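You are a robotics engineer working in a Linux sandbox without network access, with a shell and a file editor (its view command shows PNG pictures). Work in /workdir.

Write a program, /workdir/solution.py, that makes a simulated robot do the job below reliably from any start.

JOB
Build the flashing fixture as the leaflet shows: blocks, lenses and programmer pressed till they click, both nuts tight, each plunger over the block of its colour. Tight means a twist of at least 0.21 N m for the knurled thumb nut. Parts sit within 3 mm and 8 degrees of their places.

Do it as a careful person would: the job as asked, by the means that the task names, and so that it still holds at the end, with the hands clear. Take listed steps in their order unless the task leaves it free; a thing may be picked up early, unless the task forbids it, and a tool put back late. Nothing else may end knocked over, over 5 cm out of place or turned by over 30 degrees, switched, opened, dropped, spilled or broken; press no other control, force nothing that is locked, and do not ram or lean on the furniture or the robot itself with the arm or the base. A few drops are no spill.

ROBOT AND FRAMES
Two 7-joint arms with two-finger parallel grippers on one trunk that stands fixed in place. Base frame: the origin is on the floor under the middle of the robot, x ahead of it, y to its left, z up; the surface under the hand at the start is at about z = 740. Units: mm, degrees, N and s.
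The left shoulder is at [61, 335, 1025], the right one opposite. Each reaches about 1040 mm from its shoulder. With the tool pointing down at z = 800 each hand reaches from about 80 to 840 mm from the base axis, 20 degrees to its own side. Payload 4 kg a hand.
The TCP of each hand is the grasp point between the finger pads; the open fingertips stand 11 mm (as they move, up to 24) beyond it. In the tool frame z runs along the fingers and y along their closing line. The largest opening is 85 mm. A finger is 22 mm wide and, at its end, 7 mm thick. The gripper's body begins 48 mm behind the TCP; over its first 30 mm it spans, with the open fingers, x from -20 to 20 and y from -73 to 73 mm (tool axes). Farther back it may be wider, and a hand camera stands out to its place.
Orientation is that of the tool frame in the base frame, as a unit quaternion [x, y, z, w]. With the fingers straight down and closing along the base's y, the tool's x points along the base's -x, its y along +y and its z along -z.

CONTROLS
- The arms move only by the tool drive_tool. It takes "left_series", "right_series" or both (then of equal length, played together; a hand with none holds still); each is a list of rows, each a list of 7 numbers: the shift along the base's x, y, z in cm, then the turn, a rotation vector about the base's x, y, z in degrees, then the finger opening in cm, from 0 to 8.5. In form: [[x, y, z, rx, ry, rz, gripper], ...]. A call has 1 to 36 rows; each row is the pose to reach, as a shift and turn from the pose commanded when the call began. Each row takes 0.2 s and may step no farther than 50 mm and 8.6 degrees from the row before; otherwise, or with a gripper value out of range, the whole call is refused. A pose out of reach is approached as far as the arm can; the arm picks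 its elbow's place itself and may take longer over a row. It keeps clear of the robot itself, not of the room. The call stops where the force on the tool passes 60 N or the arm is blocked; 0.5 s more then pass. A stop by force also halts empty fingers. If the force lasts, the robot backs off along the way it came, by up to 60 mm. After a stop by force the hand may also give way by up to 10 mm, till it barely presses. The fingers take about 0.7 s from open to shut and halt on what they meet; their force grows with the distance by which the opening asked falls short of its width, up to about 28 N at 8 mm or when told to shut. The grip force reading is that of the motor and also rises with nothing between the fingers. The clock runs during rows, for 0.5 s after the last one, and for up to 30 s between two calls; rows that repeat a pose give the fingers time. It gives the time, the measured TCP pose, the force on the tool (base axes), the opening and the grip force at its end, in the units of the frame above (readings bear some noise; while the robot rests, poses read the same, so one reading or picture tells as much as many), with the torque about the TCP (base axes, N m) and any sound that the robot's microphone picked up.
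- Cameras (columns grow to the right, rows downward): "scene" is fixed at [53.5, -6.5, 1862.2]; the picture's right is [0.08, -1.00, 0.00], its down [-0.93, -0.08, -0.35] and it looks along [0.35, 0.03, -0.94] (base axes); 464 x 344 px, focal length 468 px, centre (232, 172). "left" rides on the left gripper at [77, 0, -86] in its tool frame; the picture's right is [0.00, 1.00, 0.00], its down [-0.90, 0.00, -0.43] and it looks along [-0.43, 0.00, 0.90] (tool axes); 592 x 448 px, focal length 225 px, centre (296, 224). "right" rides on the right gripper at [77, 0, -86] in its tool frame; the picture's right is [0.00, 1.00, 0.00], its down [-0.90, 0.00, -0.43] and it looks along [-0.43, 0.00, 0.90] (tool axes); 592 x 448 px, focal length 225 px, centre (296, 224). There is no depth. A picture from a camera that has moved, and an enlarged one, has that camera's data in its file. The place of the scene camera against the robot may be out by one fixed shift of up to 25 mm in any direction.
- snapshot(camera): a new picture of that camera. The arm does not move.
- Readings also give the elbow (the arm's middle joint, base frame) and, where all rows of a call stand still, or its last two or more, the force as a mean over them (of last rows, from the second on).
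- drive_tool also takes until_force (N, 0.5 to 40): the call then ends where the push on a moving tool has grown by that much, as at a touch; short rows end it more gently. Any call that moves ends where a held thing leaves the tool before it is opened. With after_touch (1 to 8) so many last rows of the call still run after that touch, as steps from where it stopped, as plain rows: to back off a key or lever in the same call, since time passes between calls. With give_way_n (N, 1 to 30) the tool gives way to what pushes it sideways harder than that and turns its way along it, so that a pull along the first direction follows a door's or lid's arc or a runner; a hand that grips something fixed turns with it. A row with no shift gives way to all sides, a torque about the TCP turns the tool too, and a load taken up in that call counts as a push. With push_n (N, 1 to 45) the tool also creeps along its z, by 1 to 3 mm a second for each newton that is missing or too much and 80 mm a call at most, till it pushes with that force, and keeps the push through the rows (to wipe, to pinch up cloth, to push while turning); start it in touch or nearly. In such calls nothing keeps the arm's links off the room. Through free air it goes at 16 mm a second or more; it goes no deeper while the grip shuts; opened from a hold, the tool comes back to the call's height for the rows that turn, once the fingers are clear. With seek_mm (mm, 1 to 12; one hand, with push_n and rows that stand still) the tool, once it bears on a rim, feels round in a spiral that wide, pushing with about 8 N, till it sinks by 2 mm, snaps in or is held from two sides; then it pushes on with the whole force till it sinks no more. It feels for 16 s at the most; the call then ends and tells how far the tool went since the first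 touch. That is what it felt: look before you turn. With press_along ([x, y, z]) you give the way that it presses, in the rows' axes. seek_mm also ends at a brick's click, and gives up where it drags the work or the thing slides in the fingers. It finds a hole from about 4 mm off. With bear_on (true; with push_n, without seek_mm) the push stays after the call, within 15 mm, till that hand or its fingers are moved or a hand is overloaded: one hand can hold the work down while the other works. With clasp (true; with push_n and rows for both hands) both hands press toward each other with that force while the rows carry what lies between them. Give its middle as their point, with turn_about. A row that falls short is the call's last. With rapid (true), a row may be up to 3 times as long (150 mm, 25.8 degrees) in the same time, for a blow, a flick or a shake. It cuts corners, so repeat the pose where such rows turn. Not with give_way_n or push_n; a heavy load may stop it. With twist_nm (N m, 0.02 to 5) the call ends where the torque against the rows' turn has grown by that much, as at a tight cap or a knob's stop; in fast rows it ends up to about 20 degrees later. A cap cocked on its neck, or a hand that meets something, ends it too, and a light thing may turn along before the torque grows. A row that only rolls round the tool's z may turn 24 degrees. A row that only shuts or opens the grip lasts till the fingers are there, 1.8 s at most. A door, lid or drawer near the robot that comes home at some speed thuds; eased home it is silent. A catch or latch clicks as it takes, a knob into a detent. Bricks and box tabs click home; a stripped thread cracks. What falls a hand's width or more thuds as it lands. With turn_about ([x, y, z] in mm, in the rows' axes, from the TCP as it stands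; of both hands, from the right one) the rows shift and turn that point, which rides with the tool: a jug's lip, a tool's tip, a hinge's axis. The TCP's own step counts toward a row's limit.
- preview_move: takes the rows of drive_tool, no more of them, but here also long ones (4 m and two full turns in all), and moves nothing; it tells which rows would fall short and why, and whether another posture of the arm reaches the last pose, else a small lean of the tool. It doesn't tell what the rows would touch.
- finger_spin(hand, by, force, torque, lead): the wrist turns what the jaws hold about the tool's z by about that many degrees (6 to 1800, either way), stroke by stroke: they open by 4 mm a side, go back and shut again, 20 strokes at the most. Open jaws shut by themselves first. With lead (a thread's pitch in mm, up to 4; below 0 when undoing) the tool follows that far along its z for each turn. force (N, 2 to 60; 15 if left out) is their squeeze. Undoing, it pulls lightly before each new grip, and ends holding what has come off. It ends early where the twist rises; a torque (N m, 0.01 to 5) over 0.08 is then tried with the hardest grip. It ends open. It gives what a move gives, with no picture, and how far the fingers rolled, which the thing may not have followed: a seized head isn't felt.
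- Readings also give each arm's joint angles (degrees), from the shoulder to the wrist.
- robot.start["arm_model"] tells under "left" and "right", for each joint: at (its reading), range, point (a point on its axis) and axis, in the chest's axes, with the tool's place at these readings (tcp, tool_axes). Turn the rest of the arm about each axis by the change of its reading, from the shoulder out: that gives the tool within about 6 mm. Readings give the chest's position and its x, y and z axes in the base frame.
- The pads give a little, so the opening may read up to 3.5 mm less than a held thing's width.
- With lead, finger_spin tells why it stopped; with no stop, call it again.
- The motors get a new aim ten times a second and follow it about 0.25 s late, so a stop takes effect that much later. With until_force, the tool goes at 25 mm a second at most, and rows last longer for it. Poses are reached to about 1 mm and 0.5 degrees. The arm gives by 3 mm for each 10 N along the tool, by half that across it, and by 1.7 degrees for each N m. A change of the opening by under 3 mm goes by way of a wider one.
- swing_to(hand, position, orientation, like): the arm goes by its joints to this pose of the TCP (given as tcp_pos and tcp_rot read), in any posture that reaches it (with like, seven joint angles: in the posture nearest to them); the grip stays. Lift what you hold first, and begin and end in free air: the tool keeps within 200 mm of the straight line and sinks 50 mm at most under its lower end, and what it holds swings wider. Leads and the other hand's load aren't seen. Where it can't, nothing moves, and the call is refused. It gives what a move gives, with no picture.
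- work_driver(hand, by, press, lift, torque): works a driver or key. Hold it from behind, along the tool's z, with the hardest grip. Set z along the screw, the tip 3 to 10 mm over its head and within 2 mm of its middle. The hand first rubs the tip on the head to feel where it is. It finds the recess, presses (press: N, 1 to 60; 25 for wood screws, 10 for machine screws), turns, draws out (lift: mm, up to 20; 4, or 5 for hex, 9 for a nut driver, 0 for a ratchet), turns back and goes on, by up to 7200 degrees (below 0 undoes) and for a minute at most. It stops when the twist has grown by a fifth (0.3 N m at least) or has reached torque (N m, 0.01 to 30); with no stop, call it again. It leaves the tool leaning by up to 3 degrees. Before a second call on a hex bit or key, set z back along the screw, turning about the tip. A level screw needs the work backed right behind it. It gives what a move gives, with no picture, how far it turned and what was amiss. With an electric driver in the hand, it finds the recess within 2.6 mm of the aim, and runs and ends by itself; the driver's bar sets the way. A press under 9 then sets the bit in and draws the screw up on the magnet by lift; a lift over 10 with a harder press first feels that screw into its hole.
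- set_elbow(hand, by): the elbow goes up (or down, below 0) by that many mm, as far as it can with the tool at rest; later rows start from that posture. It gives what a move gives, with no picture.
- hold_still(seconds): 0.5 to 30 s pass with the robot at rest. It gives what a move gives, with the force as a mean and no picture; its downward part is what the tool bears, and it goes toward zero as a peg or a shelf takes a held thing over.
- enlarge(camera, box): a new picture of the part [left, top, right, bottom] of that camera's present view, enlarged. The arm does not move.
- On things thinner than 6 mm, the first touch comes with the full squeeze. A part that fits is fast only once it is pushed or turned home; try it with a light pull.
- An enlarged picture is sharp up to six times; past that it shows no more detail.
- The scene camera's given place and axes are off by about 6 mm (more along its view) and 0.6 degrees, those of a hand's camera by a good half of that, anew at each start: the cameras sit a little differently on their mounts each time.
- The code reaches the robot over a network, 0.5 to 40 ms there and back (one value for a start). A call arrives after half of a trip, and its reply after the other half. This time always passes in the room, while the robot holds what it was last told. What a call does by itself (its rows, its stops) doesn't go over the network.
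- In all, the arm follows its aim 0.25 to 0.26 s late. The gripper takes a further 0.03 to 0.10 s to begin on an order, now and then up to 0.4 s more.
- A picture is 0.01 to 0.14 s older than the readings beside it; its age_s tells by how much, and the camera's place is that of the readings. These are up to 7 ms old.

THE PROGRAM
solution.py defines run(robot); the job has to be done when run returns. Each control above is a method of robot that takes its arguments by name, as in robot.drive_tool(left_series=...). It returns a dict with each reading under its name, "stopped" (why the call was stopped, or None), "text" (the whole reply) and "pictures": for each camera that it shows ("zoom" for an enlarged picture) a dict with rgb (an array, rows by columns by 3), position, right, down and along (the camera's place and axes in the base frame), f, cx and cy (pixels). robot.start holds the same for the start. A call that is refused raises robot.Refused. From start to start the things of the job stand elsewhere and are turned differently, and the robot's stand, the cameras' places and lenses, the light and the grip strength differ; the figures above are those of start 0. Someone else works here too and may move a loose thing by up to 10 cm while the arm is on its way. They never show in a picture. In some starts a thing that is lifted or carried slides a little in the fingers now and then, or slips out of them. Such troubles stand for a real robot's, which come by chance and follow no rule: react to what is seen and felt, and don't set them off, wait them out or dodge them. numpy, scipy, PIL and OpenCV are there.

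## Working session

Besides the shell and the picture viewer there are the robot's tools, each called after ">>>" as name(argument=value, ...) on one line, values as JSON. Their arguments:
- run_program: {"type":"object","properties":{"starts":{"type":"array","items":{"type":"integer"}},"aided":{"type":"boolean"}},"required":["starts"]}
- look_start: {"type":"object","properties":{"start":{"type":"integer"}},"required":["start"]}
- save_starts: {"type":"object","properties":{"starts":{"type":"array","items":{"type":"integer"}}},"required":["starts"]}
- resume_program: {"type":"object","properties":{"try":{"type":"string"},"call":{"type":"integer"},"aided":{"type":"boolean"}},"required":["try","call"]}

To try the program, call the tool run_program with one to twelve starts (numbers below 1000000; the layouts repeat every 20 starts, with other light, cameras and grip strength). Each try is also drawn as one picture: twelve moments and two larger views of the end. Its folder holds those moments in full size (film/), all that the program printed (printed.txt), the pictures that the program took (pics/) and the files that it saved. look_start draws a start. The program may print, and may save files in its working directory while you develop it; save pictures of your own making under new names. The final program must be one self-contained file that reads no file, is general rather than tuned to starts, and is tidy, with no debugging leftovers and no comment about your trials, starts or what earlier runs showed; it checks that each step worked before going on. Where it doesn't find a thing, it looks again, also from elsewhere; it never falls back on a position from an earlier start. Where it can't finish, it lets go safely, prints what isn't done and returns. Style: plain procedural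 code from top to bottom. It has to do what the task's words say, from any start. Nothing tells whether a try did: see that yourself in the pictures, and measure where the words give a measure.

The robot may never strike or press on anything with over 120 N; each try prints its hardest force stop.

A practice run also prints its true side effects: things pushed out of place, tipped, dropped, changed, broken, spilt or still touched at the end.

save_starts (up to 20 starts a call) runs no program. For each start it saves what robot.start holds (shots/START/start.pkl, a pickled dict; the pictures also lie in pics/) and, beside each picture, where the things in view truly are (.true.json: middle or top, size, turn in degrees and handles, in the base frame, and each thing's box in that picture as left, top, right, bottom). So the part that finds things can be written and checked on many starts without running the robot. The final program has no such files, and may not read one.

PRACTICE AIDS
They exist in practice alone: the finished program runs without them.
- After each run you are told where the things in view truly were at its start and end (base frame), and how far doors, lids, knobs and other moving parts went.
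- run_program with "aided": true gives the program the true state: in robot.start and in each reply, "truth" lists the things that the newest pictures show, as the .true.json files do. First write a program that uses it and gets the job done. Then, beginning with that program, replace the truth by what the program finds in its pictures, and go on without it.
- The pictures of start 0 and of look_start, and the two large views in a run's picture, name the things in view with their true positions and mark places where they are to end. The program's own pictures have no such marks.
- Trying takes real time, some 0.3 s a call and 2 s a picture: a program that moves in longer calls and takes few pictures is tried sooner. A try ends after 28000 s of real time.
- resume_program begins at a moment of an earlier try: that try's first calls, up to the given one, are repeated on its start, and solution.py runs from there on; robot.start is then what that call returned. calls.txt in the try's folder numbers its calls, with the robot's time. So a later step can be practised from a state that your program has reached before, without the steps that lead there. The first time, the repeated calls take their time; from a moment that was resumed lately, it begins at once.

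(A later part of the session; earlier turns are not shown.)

```bash
cd /workdir; cat src/d_arm.py
```

```text
# ---------------------------------------------------------------- the arms

HANDS = ("left", "right")
DOWN = turn(y=180)
MOUNT = shift(76.5, 0, -85.8) @ turn(y=-25.5) @ turn(z=90)
UPPER_ARM, FOREARM, WRIST = 421.0, 314.5, 309.5
GIVE = np.array([0.15, 0.15, 0.3])

robot_state = {}


def call(control, **arguments):
    reply = getattr(robot_state["robot"], control)(**arguments)
    if "left_tcp_pos" in reply:
        robot_state["reading"] = reply
        robot_state["heard"] += str(reply.get("heard", ""))
    return reply


def reading(hand, name):
    return np.array(robot_state["reading"][f"{hand}_{name}"], float)


def measured(hand):
    pose = shift(*reading(hand, "tcp_pos"))
    pose[:3, :3] = Rotation.from_quat(reading(hand, "tcp_rot")).as_matrix()
    return pose


def connect(robot):
    robot_state.update(robot=robot, reading=robot.start, heard="")
    things[:] = [dict(SHAPES[kind], kind=kind, paint=paint, pose=None, fitted=False, sure=False, places=[])
                 for kind, paint in KIT]
    for hand in HANDS:
        shoulder = np.add(robot.start["chest position"], robot.start["arm_model"][hand]["point"][0])
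        shoulder[2] = robot.start["chest position"][2] + robot.start["arm_model"][hand]["point"][1][2]
        camera = robot.start["pictures"][hand]
        robot_state[hand] = dict(aim=measured(hand), samples=1, gap=85.0, mount=MOUNT, shoulder=shoulder,
                                 lens=(camera["f"], np.array(camera["rgb"].shape[1::-1], float)),
                                 held=None, grip=None, failed=[])


def aim(hand):
    """The pose that the hand was last told to take."""
    return robot_state[hand]["aim"]


def forget_aim(hand):
    """Takes the aim from the readings; the hand stands off it by what the arm gives under the force."""
    pose = measured(hand)
    robot_state[hand].update(aim=pose @ shift(*-GIVE * (reading(hand, "force") @ pose[:3, :3])), samples=0)


def note_pose(hand):
    """Refines what is known of the aim by the pose of a hand that rests in free air."""
    arm = robot_state[hand]
    arm["samples"] = min(arm["samples"] + 1, 4)
    arm["aim"] = nudged(arm["aim"], between(arm["aim"], measured(hand)) / arm["samples"])


def rows_for(hand, poses, gap):
    steps = [between(aim(hand), pose) for pose in poses]
    return {f"{hand}_series": [[*map(float, step[:3] / 10), *map(float, step[3:]), float(gap) / 10] for step in steps]}


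def drive(hand, poses, gap=None, **options):
    """Plays the poses as rows, in as many calls as it takes; ends early where a call is stopped."""
    arm = robot_state[hand]
    arm["gap"] = arm["gap"] if gap is None else float(np.clip(gap, 0, 85))
    poses = list(poses)
    while True:
        count = 1
        while count < min(36, len(poses)) and np.linalg.norm(between(arm["aim"], poses[count])[3:]) < 165:
            count += 1
        reply = call("drive_tool", **rows_for(hand, poses[:count], arm["gap"]), **options)
        arm["aim"], poses = poses[count - 1], poses[count:]
        if reply["stopped"] or "out of reach" in reply["text"] or not arrived(hand, arm["aim"], 15):
            forget_aim(hand)
            return reply
        if not poses:
            return reply


def straight(start, end, step=40.0):
    whole = between(start, end)
    count = int(np.ceil(max(np.linalg.norm(whole[:3]) / step, np.linalg.norm(whole[3:]) / 7.5, 0.5)))
    return [nudged(start, whole * k / count) for k in range(1, count + 1)]


def move(hand, goal, step=40.0, gap=None, **options):
    return drive(hand, straight(aim(hand), goal, step), gap, **options)


def set_gap(hand, gap):
    return drive(hand, [aim(hand)] * 2, gap)


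def arrived(hand, goal, within):
    return np.abs(between(goal, measured(hand))).max() < within


def strain(hand, pose):
    """How near the arm comes to a joint's end or to the other arm in this pose: 0 is at ease, over 1 too near.

    The elbow is taken to be up, and the wrist to bend the usual way.
    """
    x_axis, y_axis, z_axis = pose[:3, :3].T
    shoulder = robot_state[hand]["shoulder"]
    span = pose[:3, 3] - WRIST * z_axis - shoulder
    length = np.linalg.norm(span)
    if not 255 < length < 733 or span[0] < 60:
        return 9.0
    elbow_axis = unit([-span[1], span[0], 0])
    along = (UPPER_ARM ** 2 - FOREARM ** 2 + length ** 2) / (2 * length)
    elbow = (along * span + np.sqrt(UPPER_ARM ** 2 - along ** 2) * np.cross(span, elbow_axis)) / length
    forearm = (span - elbow) / FOREARM
    wrist_axis, bend = unit(np.cross(forearm, z_axis)), angle(forearm, z_axis)
    roll = np.degrees(np.arctan2(wrist_axis @ x_axis, -wrist_axis @ y_axis))
    stoop = heading((elbow[2], elbow[:2] @ unit(span[:2])))
    from_other = np.linalg.norm(span[:2] + (-20, 2.07 * shoulder[1]))
    return max(0.0, (length - 620) / 112, (340 - length) / 75, (22 - stoop) / 17, (bend - 85) / 28, (28 - bend) / 18,
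               (abs(roll) - 100) / 62, (angle(wrist_axis, elbow_axis) - 45) / 33, (175 - from_other) / 45)


def bearing(hand, point):
    return heading(point - robot_state[hand]["shoulder"])


def lean_of(pose):
    """The rotation vector that takes a tool pointing down to this one's slant."""
    return unit(np.cross(-UP, pose[:3, 2])) * angle(-UP, pose[:3, 2])


def tool_pose(hand, point, roll=0.0, lean=(0.0, 0.0, 0.0)):
    """The tool at a point; with no roll, its camera is on the side away from the shoulder."""
    slant = turn(*lean)
    wrist = point + WRIST * slant[:3, 2]
    return shift(*point) @ slant @ turn(z=bearing(hand, wrist) + roll + 180) @ DOWN


def roll_of(hand, pose):
    unrolled = tool_pose(hand, pose[:3, 3], 0, lean_of(pose))
    return -heading(unrolled[:3, :3].T @ pose[:3, 0])


def glide(hand, start, end):
    """Poses along a straight line, turning the way that keeps the wrist off its stop."""
    ends = [np.array([*pose[:3, 3], roll_of(hand, pose), *lean_of(pose)]) for pose in (start, end)]
    count = len(straight(start, end))
    while True:
        blends = np.linspace(ends[0], ends[1], count + 1)
        poses = [tool_pose(hand, b[:3], b[3], b[4:]) for b in blends]
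        sharpest = max(np.linalg.norm(between(a, b)[3:]) for a, b in zip(poses, poses[1:]))
        if sharpest < 8:
            return poses[1:]
        count = max(count + 1, int(count * min(sharpest / 7.5, 3)))


def at_height(pose, z):
    return shift(z=z - pose[2, 3]) @ pose


def cloud(*ignore):
    """Points on everything that is known to stand on the table."""
    clouds = [apply(thing["pose"], thing["skin"]) for thing in things
              if thing["pose"] is not None and all(thing is not other for other in ignore)]
    return np.vstack(clouds + [np.zeros((0, 3))])


def clearance(solids, pose, points, enough=30.0):
    """The room between solids at a pose and the points or the table, as far as it matters."""
    solids = np.array(solids)
    slant = pose[2, :3]
    sideways = np.where(solids[:, 6], solids[:, 3] * np.hypot(*slant[:2]), solids[:, 3:5] @ np.abs(slant[:2]))
    room = min(enough, (pose[2, 3] + solids[:, :3] @ slant - sideways - solids[:, 5] * abs(slant[2])).min() - TABLE)
    local = apply(inverse(pose), points)
    low, high = solids[:, :3] - solids[:, 3:6] - enough, solids[:, :3] + solids[:, 3:6] + enough
    local = local[((local > low.min(0)) & (local < high.max(0))).all(1)]
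    for solid, a, b in zip(solids, low, high):
        near = local[((local > a) & (local < b)).all(1)]
        if len(near):
            room = min(room, distance_to([solid], near).min())
    return room


def hand_room(hand, pose, points, gap=None, enough=30.0):
    """The room round a hand and what it holds."""
    arm = robot_state[hand]
    gap = reading(hand, "finger_gap") if gap is None else gap
    room = clearance(finger_solids(float(gap)) + WRIST_SOLIDS, pose, points, enough)
    if arm["held"]:
        room = min(room, clearance(arm["held"]["solids"], pose @ arm["grip"], points, enough))
    return room


def ways_between(hand, start, goal):
    """Corners for a way from one pose to another: low and direct ones first, then ones by a pose drawn at random."""
    low, high = sorted((start[2, 3], goal[2, 3]))
    for z in [high] + [z for z in TABLE + np.array([100, 140, 185, 230, 290, 350]) if z > low + 15]:
        yield [at_height(start, z), at_height(goal, z)]
        if z < high:
            yield [at_height(pose, max(z, pose[2, 3])) for pose in (start, goal)]
    chance = np.random.default_rng(0)
    for _ in range(400):
        point = (start[:3, 3] + goal[:3, 3]) / 2 + chance.normal(0, 130, 3)
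        hub = tool_pose(hand, np.array([*point[:2], TABLE + chance.uniform(130, 330)]), chance.uniform(-70, 70))
        yield [shift(z=chance.uniform(0, max(hub[2, 3] - start[2, 3], 0))) @ start, hub,
               shift(z=chance.uniform(0, max(hub[2, 3] - goal[2, 3], 0))) @ goal]


def route(hand, goal, gap=None):
    """The poses of a free way to the goal that the arm can follow. None if there is none."""
    start = aim(hand)
    points = cloud(robot_state[hand]["held"])
    if strain(hand, goal) > 1.15 or hand_room(hand, goal, points, gap) < 0:
        return None
    allowed = max(1.0, strain(hand, start), strain(hand, goal)) + 0.08
    needed = min(22.0, hand_room(hand, start, points, gap), hand_room(hand, goal, points, gap)) - 2
    for corners in ways_between(hand, start, goal):
        if any(strain(hand, corner) > allowed for corner in corners):
            continue
        poses, last = [], start
        for corner in corners + [goal]:
            if np.abs(between(last, corner)).max() > 0.01:
                poses += poses[-1:] + glide(hand, last, corner)
                last = corner
        if all(strain(hand, p) < allowed for p in poses) and all(hand_room(hand, p, points, gap) > needed for p in poses):
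            return poses + [goal]
    return None


def raise_elbow(hand):
    """Brings the elbow back up where it has swung aside."""
    shoulder = robot_state[hand]["shoulder"]
    span = unit(aim(hand)[:3, 3] - WRIST * aim(hand)[:3, 2] - shoulder)
    elbow = reading(hand, "elbow") - shoulder
    if angle(elbow - span * (elbow @ span), UP - span * span[2]) > 30:
        call("set_elbow", hand=hand, by=200)
        forget_aim(hand)


def park_pose(hand):
    shoulder = robot_state[hand]["shoulder"]
    return tool_pose(hand, shoulder + (260, 390 * np.sign(shoulder[1]), 50))


def swing_aside(hand):
    """Raises a hand high above the table and swings the arm into its usual posture beside the robot."""
    park = park_pose(hand)
    move(hand, at_height(aim(hand), TABLE + 350))
    if measured(hand)[2, 3] < TABLE + 320:
        drive(hand, route(hand, park) or [aim(hand)])
    if measured(hand)[2, 3] > TABLE + 320:
        with suppress(robot_state["robot"].Refused):
            call("swing_to", hand=hand, position=park[:3, 3].tolist(), like=[-56, 23, 0, 75, 0, 80, 0],
                 orientation=Rotation.from_matrix(park[:3, :3]).as_quat().tolist())
    forget_aim(hand)


def twisted(hand):
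    """Whether the arm's shoulder or wrist has turned over."""
    joints = reading(hand, "joint angles")
    return joints[1] < 0 or abs(joints[0]) > 130 or joints[5] < 0 or abs(joints[4]) > 125


def go_back(hand, poses):
    """Takes a hand that fell short back along the poses by which it came."""
    last = int(np.argmin([np.linalg.norm(between(aim(hand), pose) * (1, 1, 1, 5, 5, 5)) for pose in poses]))
    back = poses[:max(last, 1)][::-1]
    drive(hand, straight(aim(hand), back[0]) + back[1:])


def travel(hand, goal, gap=None):
    """Takes a hand to the goal through free air, the other hand out of its way. True if it got there."""
    other = HANDS[hand == "left"]
    if apart(aim(other), park_pose(other)) > 30:
        drive(other, route(other, park_pose(other)) or [aim(other)])
        if twisted(other) or not arrived(other, park_pose(other), 30):
            log("PARK", other, reading(other, "joint angles")) #DEV
            swing_aside(other)
    for attempt in range(3):
        start, poses = aim(hand), route(hand, goal, gap)
        if poses is None or drive(hand, poses, gap)["stopped"]:
            log("TRAVEL", hand, poses is None, aim(hand)[:3, 3], goal[:3, 3]) #DEV
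            return False
        if arrived(hand, goal, 8) and (attempt == 2 or not twisted(hand)):
            raise_elbow(hand)
            return True
        log("SHORT", hand, reading(hand, "joint angles"), goal[:3, 3]) #DEV
        go_back(hand, [start] + poses)
        if attempt or twisted(hand):
            swing_aside(hand)
        else:
            call("set_elbow", hand=hand, by=200)
            forget_aim(hand)
    return False


# ---------------------------------------------------------------- taking pictures

def take_picture(hand, points, margin=0.0):
    """A picture from the hand's camera, enlarged to show these points and a margin in mm round them."""
    tool, (focal_length, full) = measured(hand), robot_state[hand]["lens"]
    view = dict(eye=tool @ robot_state[hand]["mount"], f=focal_length, centre=full / 2)
    pixels = np.clip(project(view, np.atleast_2d(points)), 0, full)
    pad = margin * scale_at(view, np.atleast_2d(points).mean(0))
    size = full * np.clip(((np.ptp(pixels, axis=0) + 2 * pad) / full).max(), 1 / 6, 0.99)
    corner = np.clip((pixels.min(0) + pixels.max(0) - size) / 2, 0, full - size)
    zoom = call("enlarge", camera=hand, box=[*map(float, corner), *map(float, corner + size)])["pictures"]["zoom"]
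    axes = Rotation.from_matrix(np.array([zoom["right"], zoom["down"], zoom["along"]]).T).as_matrix()
    tool[:3, :3] = axes @ MOUNT[:3, :3].T
    picture = dict(hand=hand, tool=tool, f=zoom["f"], centre=np.array([zoom["cx"], zoom["cy"]]) - 0.5,
                   rgb=np.ascontiguousarray(zoom["rgb"], np.uint8), gap=float(reading(hand, "finger_gap")))
    return develop(picture)


def develop(picture):
    """Adds what the fitting needs: the camera's pose, a smoothed image and its grain."""
    image = cv2.GaussianBlur(picture["rgb"].astype(np.float32), (0, 0), 0.9)
    picture.update(eye=picture["tool"] @ robot_state[picture["hand"]]["mount"], image=image, copies={},
                   grain=2 * float(np.median(np.linalg.norm(image[:, 2:] - image[:, :-2], axis=2))))
    return picture


def settle(hand):
    call("hold_still", seconds=0.5)
    note_pose(hand)


def view_pose(hand, target, distance, roll, lean):
    """The tool's pose that puts its camera at a distance from the target, looking along the tool's z."""
    pose = tool_pose(hand, target, roll, lean)
    for _ in range(3):
        point = target - pose[:3, :3] @ (MOUNT[:3, 3] + (0, 0, distance))
        pose = tool_pose(hand, point, roll, lean)
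    return pose


def look_down(hand, target, distance, half_size, square=False):
    """A picture of the table round the target, from as nearly overhead as the hand can get; or None.

    If square, the picture's sides run along the table's.
    """
    points, outward = cloud(robot_state[hand]["held"]), turn(z=bearing(hand, target))[:3, 1]
    views = []
    for slant in (0, 10, 20, -8, -16, -25) if square else (0, 10, 20, 30, 42, -8, -16, -25):
        for roll in [-bearing(hand, target)] if square else range(-120, 121, 30):
            pose = view_pose(hand, target, distance, roll, -slant * outward)
            if strain(hand, pose) < 0.85:
                views.append((abs(slant) / 10 + strain(hand, pose) + abs(roll - roll_of(hand, aim(hand))) / 150, pose))
    free = (pose for _, pose in sorted(views, key=lambda view: view[0]) if hand_room(hand, pose, points) > 22)
    for _, pose in zip(range(3), free):
        if travel(hand, pose):
            settle(hand)
            corners = np.array([(i, j, 0) for i in (-1, 1) for j in (-1, 1)]) * (0.72 * half_size, half_size, 0)
            return take_picture(hand, target + corners @ pose[:3, :3].T)
    return None


def look_round(hand, target, distance, margin, count, subject=None):
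    """Pictures of a place, one from overhead and the others from the slants that differ most."""
    points, outward = cloud(robot_state[hand]["held"]), turn(z=bearing(hand, target))[:3, :3]
    poses = [view_pose(hand, target, distance, roll, outward @ (x, y, 0))
             for x in (-25, 0, 25) for y in (-32, -12, 0, 18) for roll in (-60, 0, 60)]
    poses = [pose for pose in poses if strain(hand, pose) < 0.85 and hand_room(hand, pose, points) > 22
             and in_sight(apply(pose, MOUNT[:3, 3]), target + circle(18, 6)[:, :3], subject).mean() > 0.55]
    pictures = []
    while poses and len(pictures) < count:
        worth = [min([angle(pose[:3, 2], seen["tool"][:3, 2]) + count / 12 * angle(pose[:3, 1], seen["tool"][:3, 1])
                      for seen in pictures] or [-angle(pose[:3, 2], -UP)]) - 12 * strain(hand, pose)
                 - np.linalg.norm(between(aim(hand), pose)[3:]) / 5 for pose in poses]
        if travel(hand, poses.pop(int(np.argmax(worth)))):
            settle(hand)
            pictures.append(take_picture(hand, target, margin))
    return pictures
```

```bash
cd /workdir; cat src/e_planning.py src/e_search.py
```

```text
# ---------------------------------------------------------------- planning how to take and set a part

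HOVER = 65.0


def twins(thing, pose):
    """The poses in which a thing is just as it is in this one."""
    if not thing["period"]:
        pose = pose @ turn(z=heading(pose[2, :2]))
    poses = [pose @ turn(z=yaw) for yaw in range(0, 360, thing["period"] or 15)]
    if thing.get("flips") and angle(pose[:3, 2], UP) > 30:
        poses += [twin @ shift(z=2 * thing["middle"][2]) @ turn(x=180) for twin in poses]
    return poses


def grips(thing):
    """Ways to hold a thing, in families of like slant.

    Each is a cost, the thing's pose in the tool's frame, and its width between the fingers.
    """
    families = []
    for rank, (yaw, width, low, high) in enumerate(thing["holds"]):
        band, tip, fingers = np.outer(np.linspace(low, high, 41), UP), fingertip_reach(width), finger_solids(width + 1)
        for pitch in (0, *(sign * slant for slant in (12, 24, 35, 45, 55, 67, 79, 90, 112, 135) for sign in (-1, 1))):
            ways, bites = [], [(0, 0, 6), (1.5, -6.5, 6), (1.5, 6.5, 6), (2, 0, 3), (2.2, -6.5, 3), (2.2, 6.5, 3)]
            for price, aside, bite in bites if abs(pitch) > 30 else bites[:3]:
                for height in np.arange(high + 2, max(low + 1, high - 14), -1.5):
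                    grip = inverse(shift(z=height) @ turn(z=yaw) @ DOWN @ turn(y=pitch) @ shift(aside, 0, bite - tip))
                    touching = apply(grip, band)
                    contact = (high - low) * ((np.abs(touching[:, 0]) < 10.5) & (touching[:, 2] < tip)).mean()
                    if contact > 4 and distance_to(fingers, apply(grip, thing["skin"])).min() > 0:
                        ways.append((rank + price + 12 / contact + abs(touching[20, 0]) / 30, grip, width))
            families += [sorted(ways, key=lambda way: way[0])] if ways else []
    return families


def effort_of(hand, pose, rise):
    """The cost of working in this pose and above it; infinite where the arm cannot."""
    lean = angle(pose[:3, 2], -UP)
    if lean > 60 or abs(pose[2, 1]) > 0.55:
        return np.inf
    effort = max(strain(hand, pose), strain(hand, shift(z=rise) @ pose))
    if effort > 0.97:
        return np.inf
    failures = sum(0.5 + (np.abs(between(pose, failed)).max() < 20)
                   for failed in robot_state[hand]["failed"] if apart(pose, failed) < 30)
    return 2 * effort ** 3 + lean / 50 + 4 * abs(pose[2, 1]) + abs(roll_of(hand, pose)) / 300 + failures


def squeeze_of(pose, width, gap, points, least):
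    """The cost of the lack of room for the hand in this pose, with the fingers shut on a width and opened.

    It is infinite where the fingers have less than the least room.
    """
    fingers = finger_solids(width) + finger_solids(gap)[1:]
    at_fingers = clearance(fingers, pose, points[0], 1.5)
    at_wrist = clearance(WRIST_SOLIDS, pose, points[1], 8) if at_fingers > least else 0
    if at_wrist < 3:
        return np.inf
    on_the_way = clearance(fingers, shift(z=4.5) @ pose, points[0], 5)
    return 4 * max(0.0, 0.9 - at_fingers) + max(0.0, 7 - at_wrist) + 5 / max(on_the_way, 0.1) - 1


def nearby(points, pose):
    """The points that the fingers may meet at a thing in this pose, and those that the wrist may."""
    distance = np.linalg.norm(points[:, :2] - pose[:2, 3], axis=1)
    return points[distance < 125], points[(distance < 360) & (points[:, 2] > TABLE + 12)]


def stances(hand, poses, grip, rise):
    """Those of a thing's poses in which the arm can work with this grip, with their costs, cheapest first."""
    efforts = [(effort_of(hand, pose @ inverse(grip), rise), pose) for pose in poses]
    return sorted([effort for effort in efforts if effort[0] < np.inf], key=lambda effort: effort[0])


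def best_stance(efforts, grip, width, points, choices, least, limit):
    """The cheapest of the stances below the limit, with room for the hand.

    Each choice is a cost, a height above the pose and an opening; the last needs the least room.
    Gives the cost, the thing's pose, the height and the opening.
    """
    best = (limit, None, 0.0, 0.0)
    for effort, pose in efforts:
        for cost, height, gap in choices[::-1] if effort < best[0] else ():
            total = effort + cost + squeeze_of(shift(z=height) @ pose @ inverse(grip), width, gap, points, least)
            if total == np.inf:
                break
            best = (total, pose, height, gap) if total < best[0] else best
    return best


def plan_move(thing, start, seat, hands=HANDS, limit=8.0):
    """The best way for one hand to take a thing from its start to a seat, or None."""
    points = cloud(thing)
    at_start, at_seat = nearby(points, start), nearby(points, seat["pose"])
    starts, ends = twins(thing, start), twins(thing, seat["pose"])
    options = []
    for family in grips(thing):
        cost, grip, _ = family[0]
        for hand in hands if seat["way"] != "screw" or grip[2, 2] < -0.999 else ():
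            takes = stances(hand, starts, grip, HOVER)
            puts = stances(hand, ends, grip, seat["depth"] + 15) if takes else []
            if puts:
                options.append((cost + takes[0][0] + puts[0][0], hand, family, takes, puts))
    plan = None
    for _, hand, family, takes, puts in sorted(options, key=lambda option: option[0]):
        for cost, grip, width in family:
            if cost + takes[0][0] + puts[0][0] > limit - (0.5 if plan else 0):
                break
            if seat["way"] == "screw" and abs(grip[0, 3]) > 0.1:
                continue
            openings = [(price, 0.0, width + extra) for price, extra in ((0, 16), (0.4, 10), (1.2, 6), (2, 4))]
            heights = [-1.5] if seat["way"] == "click" else np.arange(0, seat["slide"] + 1, 3.0)
            releases = [(abs(height) / 20, height, width + 7) for height in heights]
            take, begin, _, gap = best_stance(takes, grip, width, at_start, openings, 0.1, limit - cost - puts[0][0])
            if begin is not None:
                put, end, height, _ = best_stance(puts, grip, width, at_seat, releases, 0.9, limit - cost - take)
                if end is not None:
                    limit = cost + take + put
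                    plan = dict(cost=limit, hand=hand, grip=grip, width=width, gap=gap, start=begin, end=end,
                                release=height, seat=seat)
    return plan


def free_spots(thing, count=4):
    """Roomy places on the table or the trays, within both arms' reach if it may be."""
    points = cloud(thing)
    points = points[points[:, 2] > TABLE + 5, :2]
    spots = np.array([(x, y) for x in range(340, 720, 20) for y in range(-400, 500, 20)], float)
    spots = spots[from_edge(spots[None])[0] > 70]
    room = cKDTree(points).query(spots)[0] - np.linalg.norm(thing["skin"][:, :2] - thing["middle"][:2], axis=1).max()
    worth = np.minimum(room, 60) - np.linalg.norm(spots - (450, 0), axis=1) / 12 - 1000 * (room < 20)
    chosen = []
    for _ in range(count):
        best = spots[np.argmax(worth)]
        chosen += [np.array([*best, *ground(np.array([[*best, TABLE + 5]]), thing)])] if worth.max() > -500 else []
        worth[np.linalg.norm(spots - best, axis=1) < 110] = -1000
    return chosen


def lying(thing, spot, slant, yaw):
    """The pose in which a thing rests on a spot with this slant."""
    pose = turn(z=yaw) @ slant @ shift(*-thing["middle"])
    return shift(*spot) @ shift(z=-apply(pose, thing["skin"])[:, 2].min()) @ pose


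def resting_place(thing, pose):
    """A seat on the table. A lens is too low for slanted fingers to stand it up, so it may sink the last few mm alone."""
    return dict(pose=pose, depth=20, slide=6 * (thing["kind"] == "lens"), way="rest")


def resting_poses(thing, spot, rest):
    """The poses in which a thing may be set down on a spot in one of its rests."""
    *tilt, period = rest
    return [lying(thing, spot, turn(*tilt), 90 + yaw) for yaw in range(0, max(period, 1), 60 if period > 90 else 45)]


def plan_relay(thing, start, seat):
    """A move to a free spot, into the thing's usual rest, from where it can be taken to its seat; or None."""
    for spot in free_spots(thing):
        plans = []
        for pose in resting_poses(thing, spot, thing["rests"][0]):
            first = plan_move(thing, start, resting_place(thing, pose), limit=14)
            onward = first and plan_move(thing, pose, seat, limit=7)
            plans += [dict(first, cost=onward["cost"] + first["cost"] / 2)] if onward else []
        if plans:
            return min(plans, key=lambda plan: plan["cost"])
    return None


def plan_hard_move(thing, start, seat):
    return plan_move(thing, start, seat, limit=12)


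def plan_turn_over(thing, start, seat):
    """A move that lays a fallen thing on its side, so that the next move can right it; or None."""
    sides = [rest for rest in thing["rests"][1:] if 60 < tilt_of(turn(*rest[:2])) < 100]
    for spot in free_spots(thing, 6):
        plans = []
        for pose in (pose for rest in sides for pose in resting_poses(thing, spot, rest)):
            first = plan_move(thing, start, resting_place(thing, pose), limit=14)
            for righted in resting_poses(thing, spot, thing["rests"][0]) if first else ():
                onward = plan_move(thing, pose, resting_place(thing, righted), limit=13)
                plans += [dict(first, cost=onward["cost"] + first["cost"] / 2)] if onward else []
        if plans:
            return min(plans, key=lambda plan: plan["cost"])
    return None


def plan_aside(thing):
    """A move that takes a thing to a free spot, out of another's way; or None."""
    plans = (plan_move(thing, thing["pose"], resting_place(thing, pose), limit=14)
             for spot in free_spots(thing) for pose in resting_poses(thing, spot, thing["rests"][0]))
    return next(filter(None, plans), None)


PLANNERS = (plan_move, plan_relay, plan_hard_move, plan_turn_over)


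# ---------------------------------------------------------------- looking for things

def thing_of(kind):
    return next(thing for thing in things if thing["kind"] == kind)


def name_of(thing):
    return f"{thing['paint']} {thing['kind']}" if thing["kind"] in ("block", "lens", "plunger") else thing["kind"]


def loose_parts():
    """The parts that are neither fitted nor in a hand."""
    return [thing for thing in things if "holds" in thing and not thing["fitted"]
            and all(robot_state[hand]["held"] is not thing for hand in HANDS)]


def hands_for(place):
    """The hands, the one that reaches a place more easily first; a busy one last."""
    return sorted(HANDS, key=lambda hand: abs(np.linalg.norm(place[:2] - robot_state[hand]["shoulder"][:2]) - 480)
                  + np.linalg.norm(place - aim(hand)[:3, 3]) / 4 + 500 * bool(robot_state[hand]["held"]))


def lose(thing, places):
    """Notes that a thing is no longer where it was, and where to look for it first."""
    log("LOSE", name_of(thing), np.round(places), truth_error(thing, shift(*places[0]))) #DEV
    thing.update(pose=None, fitted=False, sure=False, places=list(places))


def overview(offset=0):
    """Pictures of the whole table from high up."""
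    pictures = []
    for hand, side in zip(HANDS, (1, -1)):
        for x, y in ((360, 450), (360, 150), (620, 150), (620, 450), (860, 450), (860, 150)):
            pictures.append(look_down(hand, np.array([x - offset, side * (y + offset), TABLE]), 440, 250, square=True))
    return [picture for picture in pictures if picture]


def update_from(pictures):
    """Gives up the loose parts that the pictures don't show in their places, and looks in them for all lost ones."""
    for thing in loose_parts():
        if thing["pose"] is not None and max(support(thing, thing["pose"], picture)[1] for picture in pictures) > 0.85:
            views = showing(pictures, thing, thing["pose"])
            if rating(thing, settle_on(thing, thing["pose"], views), views) < 0.25:
                lose(thing, [middle_of(thing)])
    lost = [thing for thing in loose_parts() if thing["pose"] is None]
    for thing in lost:
        if "surround" in thing:
            find_large(thing, pictures, 0.45)
    for any_way in (False, True):
        find_small([thing for thing in lost if "surround" not in thing], pictures, any_way)
    for thing in lost:
        thing["sure"] = False


def close_views(thing, place, margin):
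    """Pictures of a place from three sides."""
    pictures = []
    for hand in hands_for(place):
        if len(pictures) < 2:
            pictures += look_round(hand, place, 190 + thing["radius"], margin + thing["radius"], 3, thing)
    return pictures


def inspect(thing, place):
    """Looks closely at a place for a thing that may lie there any way up. True if it does."""
    pictures = close_views(thing, place, 40)
    if not pictures:
        return thing["pose"] is not None
    thing["pose"] = None
    if "surround" in thing:
        find_large(thing, pictures, 0.45)
    else:
        find_small([thing], pictures, True, thing["paint"])
    log("INSPECT", name_of(thing), len(pictures), thing["pose"] is not None and (thing["score"], tilt_of(thing["pose"]), truth_error(thing, thing["pose"]))) #DEV
    return thing["pose"] is not None


def inspect_seat(thing, seat):
    """Looks closely for a part that may have fallen into its seat or be caught on the way, and notes its pose."""
    pictures = close_views(thing, middle_of(thing, seat["pose"]) + seat["depth"] / 2 * UP, 30 + seat["depth"] / 2)
    thing["pose"], found = None, []
    for z in np.arange(0, seat["depth"] + 3, 4):
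        for slack in ((1, 1, 2, 1, 1, 2), (2, 2, 2, 8, 8, 8)):
            pose = fit(thing, shift(z=z) @ seat["pose"], pictures, slack)[0]
            found.append((rating(thing, pose, pictures) - slack[3] / 100, pose))
    score, pose = max(found, key=lambda item: item[0])
    log("INSEAT", name_of(thing), len(pictures), score, between(seat["pose"], pose), truth_error(thing, pose)) #DEV
    if score > 0.6:
        thing.update(pose=pose, sure=True, places=[])


def look_about(place, half_size):
    """A picture of the table round a place, by whichever hand gets there, in a list."""
    for hand in hands_for(place):
        picture = look_down(hand, np.array([*place[:2], TABLE]), 350, half_size)
        if picture:
            return [picture]
    return []


def rounds(thing, pictures):
    """Pictures to look for a thing in: those given, new ones round its last places, then ones of the whole table."""
    places = thing["places"] if thing["pose"] is None else [middle_of(thing)]
    yield pictures
    for place in places:
        yield look_about(place, 160 + thing["radius"])
    yield overview(40)


def leads(thing, pictures):
    """The places where a thing seems to be, the likeliest first."""
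    for views in rounds(thing, pictures):
        if thing["pose"] is None and views:
            update_from(views)
        if thing["pose"] is not None:
            yield middle_of(thing)
        yield from unexplained(thing, views)[:3]


def search(thing, pictures=()):
    """Makes sure of a thing's pose, by a close look at each place where it seems to be."""
    score, pose = 0.0, None
    for place in leads(thing, pictures):
        if inspect(thing, place) and thing["score"] > score:
            score, pose = thing["score"], thing["pose"]
        thing["pose"] = None
        if score > (0.62 if thing["paint"] == "white" else 0):
            break
    thing.update(pose=pose, sure=pose is not None, places=[])
    log("SEARCH", name_of(thing), thing["sure"]) #DEV


def survey():
    """Finds the things on the table and calibrates the hand cameras on the base. False if there is no base."""
    for hand in HANDS:
        swing_aside(hand)
    base, pictures = thing_of("base"), []
    for offset in (0, 70):
        pictures += overview(offset)
        if not pictures:
            continue
        for hand in HANDS:
            robot_state[hand]["grey"] = table_grey([picture for picture in pictures if picture["hand"] == hand] or pictures)
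        find_large(thing_of("leaflet"), pictures, 0.15)
        find_large(base, pictures, 0.3)
        if base["pose"] is not None:
            break
    else:
        return False
    deck = apply(base["pose"], DECK * UP)
    calibrate(base, pictures + [view for hand in HANDS[::-1] for view in look_round(hand, deck, 270, 100, 4, base)])
    log("CAL", [between(MOUNT, robot_state[hand]["mount"]) for hand in HANDS], truth_error(base, base["pose"])) #DEV
    for kind, least in (("plate", 0.4), ("bar", 0.4), ("rack tray", 0.3), ("rail tray", 0.3), ("leaflet", 0.15)):
        find_large(thing_of(kind), pictures, least)
    log("LARGE", [round(thing.get("score", 0), 2) for thing in things[:6]]) #DEV
    find_table(pictures)
    find_small([thing for thing in loose_parts() if "surround" not in thing], pictures)
    log("SMALL", [(name_of(thing), round(thing.get("score", 0), 2)) for thing in loose_parts() if not thing["sure"]]) #DEV
    for thing in loose_parts():
        if thing["pose"] is None:
            search(thing, pictures)
    return True
```

```bash
cd /workdir; sed -n 1,330p src/f_work.py
```

```text
# ---------------------------------------------------------------- taking parts

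def nearest_twin(thing, pose, like):
    """The twin of a pose that is turned most like another."""
    if pose[:3, 2] @ like[:3, 2] < 0 and thing.get("flips"):
        pose = pose @ shift(z=2 * thing["middle"][2]) @ turn(x=180)
    yaw = heading(pose[:3, :3].T @ like[:3, 0] + np.cross(pose[:3, :3].T @ like[:3, 1], UP))
    return pose @ turn(z=thing["period"] * round(yaw / thing["period"]) if thing["period"] else yaw)


def look_at(hand, thing, pose, margin):
    settle(hand)
    return take_picture(hand, apply(pose, thing["skin"]), margin)


def height_over(hand, pose):
    return measured(hand)[2, 3] - pose[2, 3]


def lower(hand, goal, force, step=5.0):
    """Moves the hand down to the goal till it feels a push. Gives how far above the goal it stays."""
    samples = robot_state[hand]["samples"]
    if "row's line" in str(move(hand, goal, step, until_force=force)["stopped"]):
        robot_state[hand].update(aim=at_height(goal, measured(hand)[2, 3]), samples=min(samples, 1))
    return height_over(hand, goal)


def rise(hand, height):
    move(hand, shift(z=height) @ aim(hand), 20)


def gripping(hand, width):
    return -4 < reading(hand, "finger_gap") - width < 2.5


def give_up_held(hand):
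    """Notes that the hand's thing has fallen, somewhere between where it was taken and here."""
    arm = robot_state[hand]
    here = apply(measured(hand) @ arm["grip"], arm["held"]["middle"])
    lose(arm["held"], [here, (arm["taken"] + here) / 2, arm["taken"]][:1 + 2 * (np.linalg.norm(here - arm["taken"]) > 130)])
    arm.update(held=None, grip=None)
    set_gap(hand, arm["width"] + 7)
    rise(hand, max(0, TABLE + 150 - aim(hand)[2, 3]))


def holding(hand):
    """Whether the fingers still have their thing."""
    if robot_state[hand]["held"] and not gripping(hand, robot_state[hand]["width"]):
        give_up_held(hand)
    return bool(robot_state[hand]["held"])


def pose_below(hand, thing):
    """Where a new picture shows a thing to be that the hand is about to take; None if it is gone."""
    was = thing["pose"]
    picture = look_at(hand, thing, was, 25)
    poses = [grounded(thing, fit(thing, guess, [picture], (4, 4, 0.2, 0.3, 0.3, 10), (2.5, 1.5, 1.0, 0.6))[0])
             for guess in (was, slide(thing, was, picture, 12)[1])]
    pose = max(poses, key=lambda pose: rating(thing, pose, [picture]))
    log("PICK", name_of(thing), between(was, pose), rating(thing, pose, [picture]), truth_error(thing, pose)) #DEV
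    return pose if rating(thing, pose, [picture]) > 0.42 else None


def grasp(hand, thing, start, plan):
    """Shuts the fingers on a thing and sees how it lies between them. True if it lies as it should."""
    set_gap(hand, 0)
    if not gripping(hand, plan["width"]):
        return False
    picture = look_at(hand, thing, start, 9)
    tool = picture["tool"]
    grip = nudged(plan["grip"], between(plan["grip"], inverse(tool) @ start) * (1, 0, 1, 0, 1, 0))
    pose = fit(thing, tool @ grip, [picture], (2, 2, 0.1, 0.1, 0.1, 0.1), (2.5, 1.5, 0.8, 0.5, 0.4))[0]
    borne = support(thing, pose, picture)[0]
    log("GRIP", name_of(thing), between(grip, inverse(tool) @ pose), borne) #DEV
    if borne < 0.42 or apart(pose, tool @ grip) > 3:
        return False
    robot_state[hand].update(held=thing, grip=inverse(tool) @ pose, width=plan["width"], borne=borne,
                             taken=middle_of(thing), aslant=tilt_of(start) > 1)
    return True


def take(thing, plan):
    """Grasps a thing as planned. True if it is in the hand."""
    hand, failed = plan["hand"], robot_state[plan["hand"]]["failed"]
    goal = plan["start"] @ inverse(plan["grip"])
    if not travel(hand, shift(z=HOVER) @ goal, plan["gap"]):
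        failed.append(goal)
        return False
    was, pose = middle_of(thing), pose_below(hand, thing)
    if pose is None:
        failed.append(goal)
        lose(thing, [was])
        return False
    thing["pose"] = pose
    start = nearest_twin(thing, pose, plan["start"])
    if np.linalg.norm(middle_of(thing) - was) > 4 or np.abs(between(plan["start"], start)[3:]).max() > 8:
        return False
    if lower(hand, start @ inverse(plan["grip"]), 6) < 4 and grasp(hand, thing, start, plan):
        thing["pose"] = None
        return True
    failed.append(goal)
    set_gap(hand, plan["gap"])
    rise(hand, HOVER)
    lose(thing, [was])
    return False


def lift(hand):
    """Lifts the thing just grasped clear of all round it. True if it is still in the hand."""
    thing, pose, points = robot_state[hand]["held"], measured(hand) @ robot_state[hand]["grip"], cloud()
    heights = [z for z in np.arange(HOVER, 130, 15) if clearance(thing["solids"], shift(z=z) @ pose, points) > 5]
    rise(hand, min(heights, default=HOVER))
    return holding(hand)


def pivot_of(thing, grip, width):
    """The point, in the tool's frame, about which a thing can pitch between the fingers."""
    _, _, low, high = min(thing["holds"], key=lambda hold: abs(hold[1] - width))
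    band = apply(grip, np.outer(np.linspace(low, high, 21), UP))
    near = np.argsort(np.linalg.norm(band - (0, 0, fingertip_reach(width) - 6), axis=1))
    return shift(*band[near[:int(np.clip(250 / (high - low), 1, 21))]].mean(0))


def refitted(thing, grip, picture, guesses, give):
    """The best of the grips fitted from these guesses, which may pitch by give degrees, and its score."""
    tool, results = picture["tool"], []
    for guess in guesses:
        pose = fit(thing, tool @ guess, [picture], (1.5, 0.4, 3, 0.1, give, 0.1), (2.5, 1.5, 1, 0.7, 0.5, 0.4), tool[:3, :3])[0]
        change = np.abs(between(grip, inverse(tool) @ pose)[[0, 2, 4]])
        doubt = min(np.square(change / (16, 50, 60 if give > 2 else 30)).sum(), 0.2)
        results.append((support(thing, pose, picture)[0] - doubt, inverse(tool) @ pose))
    return max(results, key=lambda result: result[0])


def look_in_hand(hand):
    """Checks how the thing lies in the hand, and follows it where it has slid or pitched between the fingers."""
    arm = robot_state[hand]
    thing, grip = arm["held"], arm["grip"]
    picture = look_at(hand, thing, measured(hand) @ grip, 12)
    tool, pivot = picture["tool"], pivot_of(thing, grip, arm["width"])
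    pose = fit(thing, tool @ grip, [picture], (0.02, 0.5, 3, 0.1, 0.1, 0.1), (1.5, 0.8, 0.5, 0.4), tool[:3, :3])[0]
    borne, slid = support(thing, pose, picture)[0], np.linalg.norm(between(tool @ grip, pose)[:3]) > 1.0
    log("HAND", name_of(thing), between(grip, inverse(tool) @ pose)[:3], borne, truth_error(thing, tool @ grip)) #DEV
    options = [(support(thing, tool @ grip, picture)[0] + 0.04, grip)] if not slid else []
    if slid or borne < 0.8 * arm["borne"]:
        options.append(refitted(thing, grip, picture, [shift(x, 0, z) @ grip for x in (0, -4, 4) for z in range(-9, 16, 3)], 2))
    for span in (24, 96):
        lacking = max(score for score, _ in options) < 0.75 * arm["borne"]
        if lacking or (span == 24 and arm["aslant"]):
            guesses = [pivot @ turn(y=pitch) @ inverse(pivot) @ grip for pitch in range(-span, span + 1, 8)]
            options.append(refitted(thing, grip, picture, guesses, 8))
    score, best = max(options, key=lambda option: option[0])
    log("SLID", between(grip, best), score, truth_error(thing, tool @ best)) if best is not grip else 0 #DEV
    if best is not grip and score > 0.35:
        arm.update(grip=best, borne=score)


def loosen(hand):
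    """Takes the load off the fingers and opens them a little."""
    drive(hand, [at_height(aim(hand), measured(hand)[2, 3])] * 3, robot_state[hand]["width"] + 7)


def let_go(hand):
    """Leaves the held thing where it is and draws the hand up."""
    arm = robot_state[hand]
    arm["held"]["pose"] = measured(hand) @ arm["grip"]
    arm.update(held=None, grip=None)
    loosen(hand)
    rise(hand, HOVER)


def set_down(hand, pose):
    """Carries the held thing to a free place and leaves it there in this pose."""
    arm = robot_state[hand]
    thing = arm["held"]
    there = travel(hand, shift(z=30) @ pose @ inverse(arm["grip"]))
    if holding(hand) and there:
        look_in_hand(hand)
        goal = pose @ inverse(arm["grip"])
        if workable(hand, goal) and lower(hand, shift(z=7) @ goal, 5) < 2:
            lower(hand, shift(z=-5) @ goal, 3, 1.0)
        if holding(hand) and height_over(hand, goal) < 8:
            let_go(hand)
            thing.update(pose=pose, sure=False)


def put_back(hand, start):
    """Sets the held thing down on a free spot, in the best rest that the hand can give it; or else in its old place."""
    arm = robot_state[hand]
    thing, points = arm["held"], cloud(arm["held"])
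    for *tilt, period in thing["rests"]:
        for spot in free_spots(thing):
            poses = [twin for yaw in range(0, max(period, 1), 30) for twin in twins(thing, lying(thing, spot, turn(*tilt), yaw))]
            pose = best_stance(stances(hand, poses, arm["grip"], 30), arm["grip"], arm["width"], nearby(points, shift(*spot)),
                               [(0, 0.0, arm["width"] + 7)], 0.1, 20)[1]
            if pose is not None:
                set_down(hand, pose)
            if not arm["held"]:
                return
    set_down(hand, start)


# ---------------------------------------------------------------- fitting parts

STROKE = 82.0
LEAD = 1.25
TWISTS = (0.32, 0.24)


def seats():
    """The places of the parts in the leaflet's order.

    Each lies on a host; a part goes depth mm into it, and may slide the last slide mm by itself.
    """
    table = [("block", colour, "base", (x, 0, DECK), 6, 0, "click") for colour, x in SOCKETS.items()]
    table += [("programmer", "orange", "base", (*HEADER, DECK + 0.8), 6.5, 0, "click")]
    table += [("lens", colour, "base", (*LAMPS[colour], DECK + 3), 10, 0, "click") for colour in ("red", "green")]
    table += [("bush", "brass", "base", (x, 0, DECK), 92, 21, "slide") for x in POSTS]
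    table += [("plate", "orange", "base", (0, 0, DECK + 16), 76, 0, "slide")]
    table += [("ring", "white", "plate", (x, 0, 1.3), 6.7, 0, "slide") for x in SOCKETS.values()]
    table += [("sleeve", "dark", "base", (x, 0, DECK + 24), 68, 9, "slide") for x in POSTS]
    table += [("bar", "bright", "base", (0, 0, DECK + 64), 28, 0, "slide")]
    table += [("nut", "white", "base", (x, 0, DECK + 74), 18, 0, "screw") for x in POSTS]
    table += [("plunger", colour, "bar", (x, 0, 10), 38, 15, "slide") for colour, x in SOCKETS.items()]
    return [dict(kind=kind, paint=paint, host=thing_of(host), place=shift(*place), depth=depth, slide=slide, way=way)
            for kind, paint, host, place, depth, slide, way in table]


def move_base(pose):
    """Gives the base a new pose; what is fitted goes along with it."""
    base = thing_of("base")
    for thing in things:
        if thing["fitted"]:
            thing["pose"] = pose @ inverse(base["pose"]) @ thing["pose"]
    base["pose"] = pose


def find_base():
    """Finds the base again after it has been moved."""
    base = thing_of("base")
    found = dict(base, pose=None)
    was, base["pose"] = base["pose"], None
    find_large(found, look_about(was[:3, 3], 280), 0.35)
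    base["pose"] = was
    log("BASE", found["pose"] is not None and between(was, found["pose"])) #DEV
    if found["pose"] is not None:
        move_base(nearest_twin(dict(period=180), found["pose"], was))


def look_at_seat(hand, seat):
    """Measures anew where the base and the seat's host stand. False if the base is not where it was."""
    base, host = thing_of("base"), seat["host"]
    picture = take_picture(hand, seat["pose"][:3, 3] + np.outer((0, seat["depth"]), UP), 70 if host is base and seat["place"][0, 3] else 125)
    pose = fit(base, base["pose"], [picture], (1.5, 1.5, 0.1, 0.03, 0.03, 0.5), (4, 2.5, 1.5, 0.8, 0.5))[0]
    log("HOST", between(base["pose"], pose)[[0, 1, 5]], support(base, pose, picture), truth_error(base, pose)) #DEV
    if support(base, pose, picture)[0] < 0.35:
        return False
    move_base(pose)
    if host is not base:
        pose = fit(host, host["pose"], [picture], (0.4, 0.4, 0.1, 0.03, 0.03, 0.2), (1.0, 0.7, 0.5))[0]
        log("HOST2", between(host["pose"], pose)[[0, 1, 5]], support(host, pose, picture), truth_error(host, pose)) #DEV
        if support(host, pose, picture)[0] > 0.45 and apart(pose, host["pose"]) < 1.2:
            host["pose"] = pose
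    seat["pose"] = host["pose"] @ seat["place"]
    return True


def clear_height(hand, pose, lowest):
    """The least height above a pose at which no post hides the held thing from the camera."""
    arm, base = robot_state[hand], thing_of("base")
    for height in np.arange(lowest, lowest + 100, 15):
        local = inverse(base["pose"]) @ shift(z=height) @ pose
        eye = (local @ inverse(arm["grip"]) @ arm["mount"])[:3, 3]
        posts = [rod(16, 0, 120, x) for x in POSTS if abs(x - local[0, 3]) > 20 and arm["held"]["radius"] < 60]
        if not posts or not hidden_by(posts, eye, apply(local, arm["held"]["skin"])).any():
            break
    return height


def feel_for_hole(hand, goal, force):
    """Feels round for the hole with a part that is caught on its rim. Gives the goal below where the hand ends."""
    reply = drive(hand, [aim(hand)] * 2, push_n=force, seek_mm=3, press_along=[0, 0, -1])
    forget_aim(hand)
    log("SEEK", between(goal, measured(hand)), reading(hand, "force"), reply["stopped"]) #DEV
    return shift(*(measured(hand)[:2, 3] - goal[:2, 3])) @ goal


def slide_in(hand, goal, depth, lowest, enough):
    """Feeds a part in gently, down to the lowest height above its seat. True if it gets low enough."""
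    last = np.inf
    for _ in range(6):
        entry = max(depth - 8, lowest)
        if height_over(hand, goal) < entry + 2 or lower(hand, shift(z=entry) @ goal, 7, 1.0) < 2:
            if entry > lowest or height_over(hand, goal) > enough:
                lower(hand, shift(z=lowest) @ goal, 8, 2.5)
        above = height_over(hand, goal)
        log("FEED", above, reading(hand, "force")) #DEV
        if above < enough or not gripping(hand, robot_state[hand]["width"]):
            break
        if last - above < 1:
            goal = feel_for_hole(hand, goal, 5)
        else:
            goal = shift(*GIVE * (1, 1, 0) * reading(hand, "force")) @ goal
        last = above
    return height_over(hand, goal) < enough


def clicked():
    return robot_state["heard"].rfind("snap") > robot_state["heard"].rfind("pop")


def press_in(hand, goal, depth):
    """Presses a part down till it clicks, at need with the fingers set higher on it. True if it clicked."""
    arm, raised = robot_state[hand], False
    for force in (12, 16, 16, 20):
        lower(hand, shift(z=-2 - force / 3.3) @ at_height(goal, min(goal[2, 3], aim(hand)[2, 3])), force, 1.0)
        log("PRESS", force, height_over(hand, goal), robot_state["heard"]) #DEV
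        if clicked() or not gripping(hand, arm["width"]):
            break
        if height_over(hand, goal) > depth - 2.5:
            goal = feel_for_hole(hand, goal, 10)
        elif force > 12 and not raised:
            pose, raised = measured(hand) @ arm["grip"], True
            loosen(hand)
            move(hand, shift(z=2.5) @ aim(hand))
            set_gap(hand, 0)
            goal, arm["grip"] = goal @ arm["grip"] @ inverse(pose) @ measured(hand), inverse(measured(hand)) @ pose
            log("RAISED", between(turn(), arm["grip"])) #DEV
```

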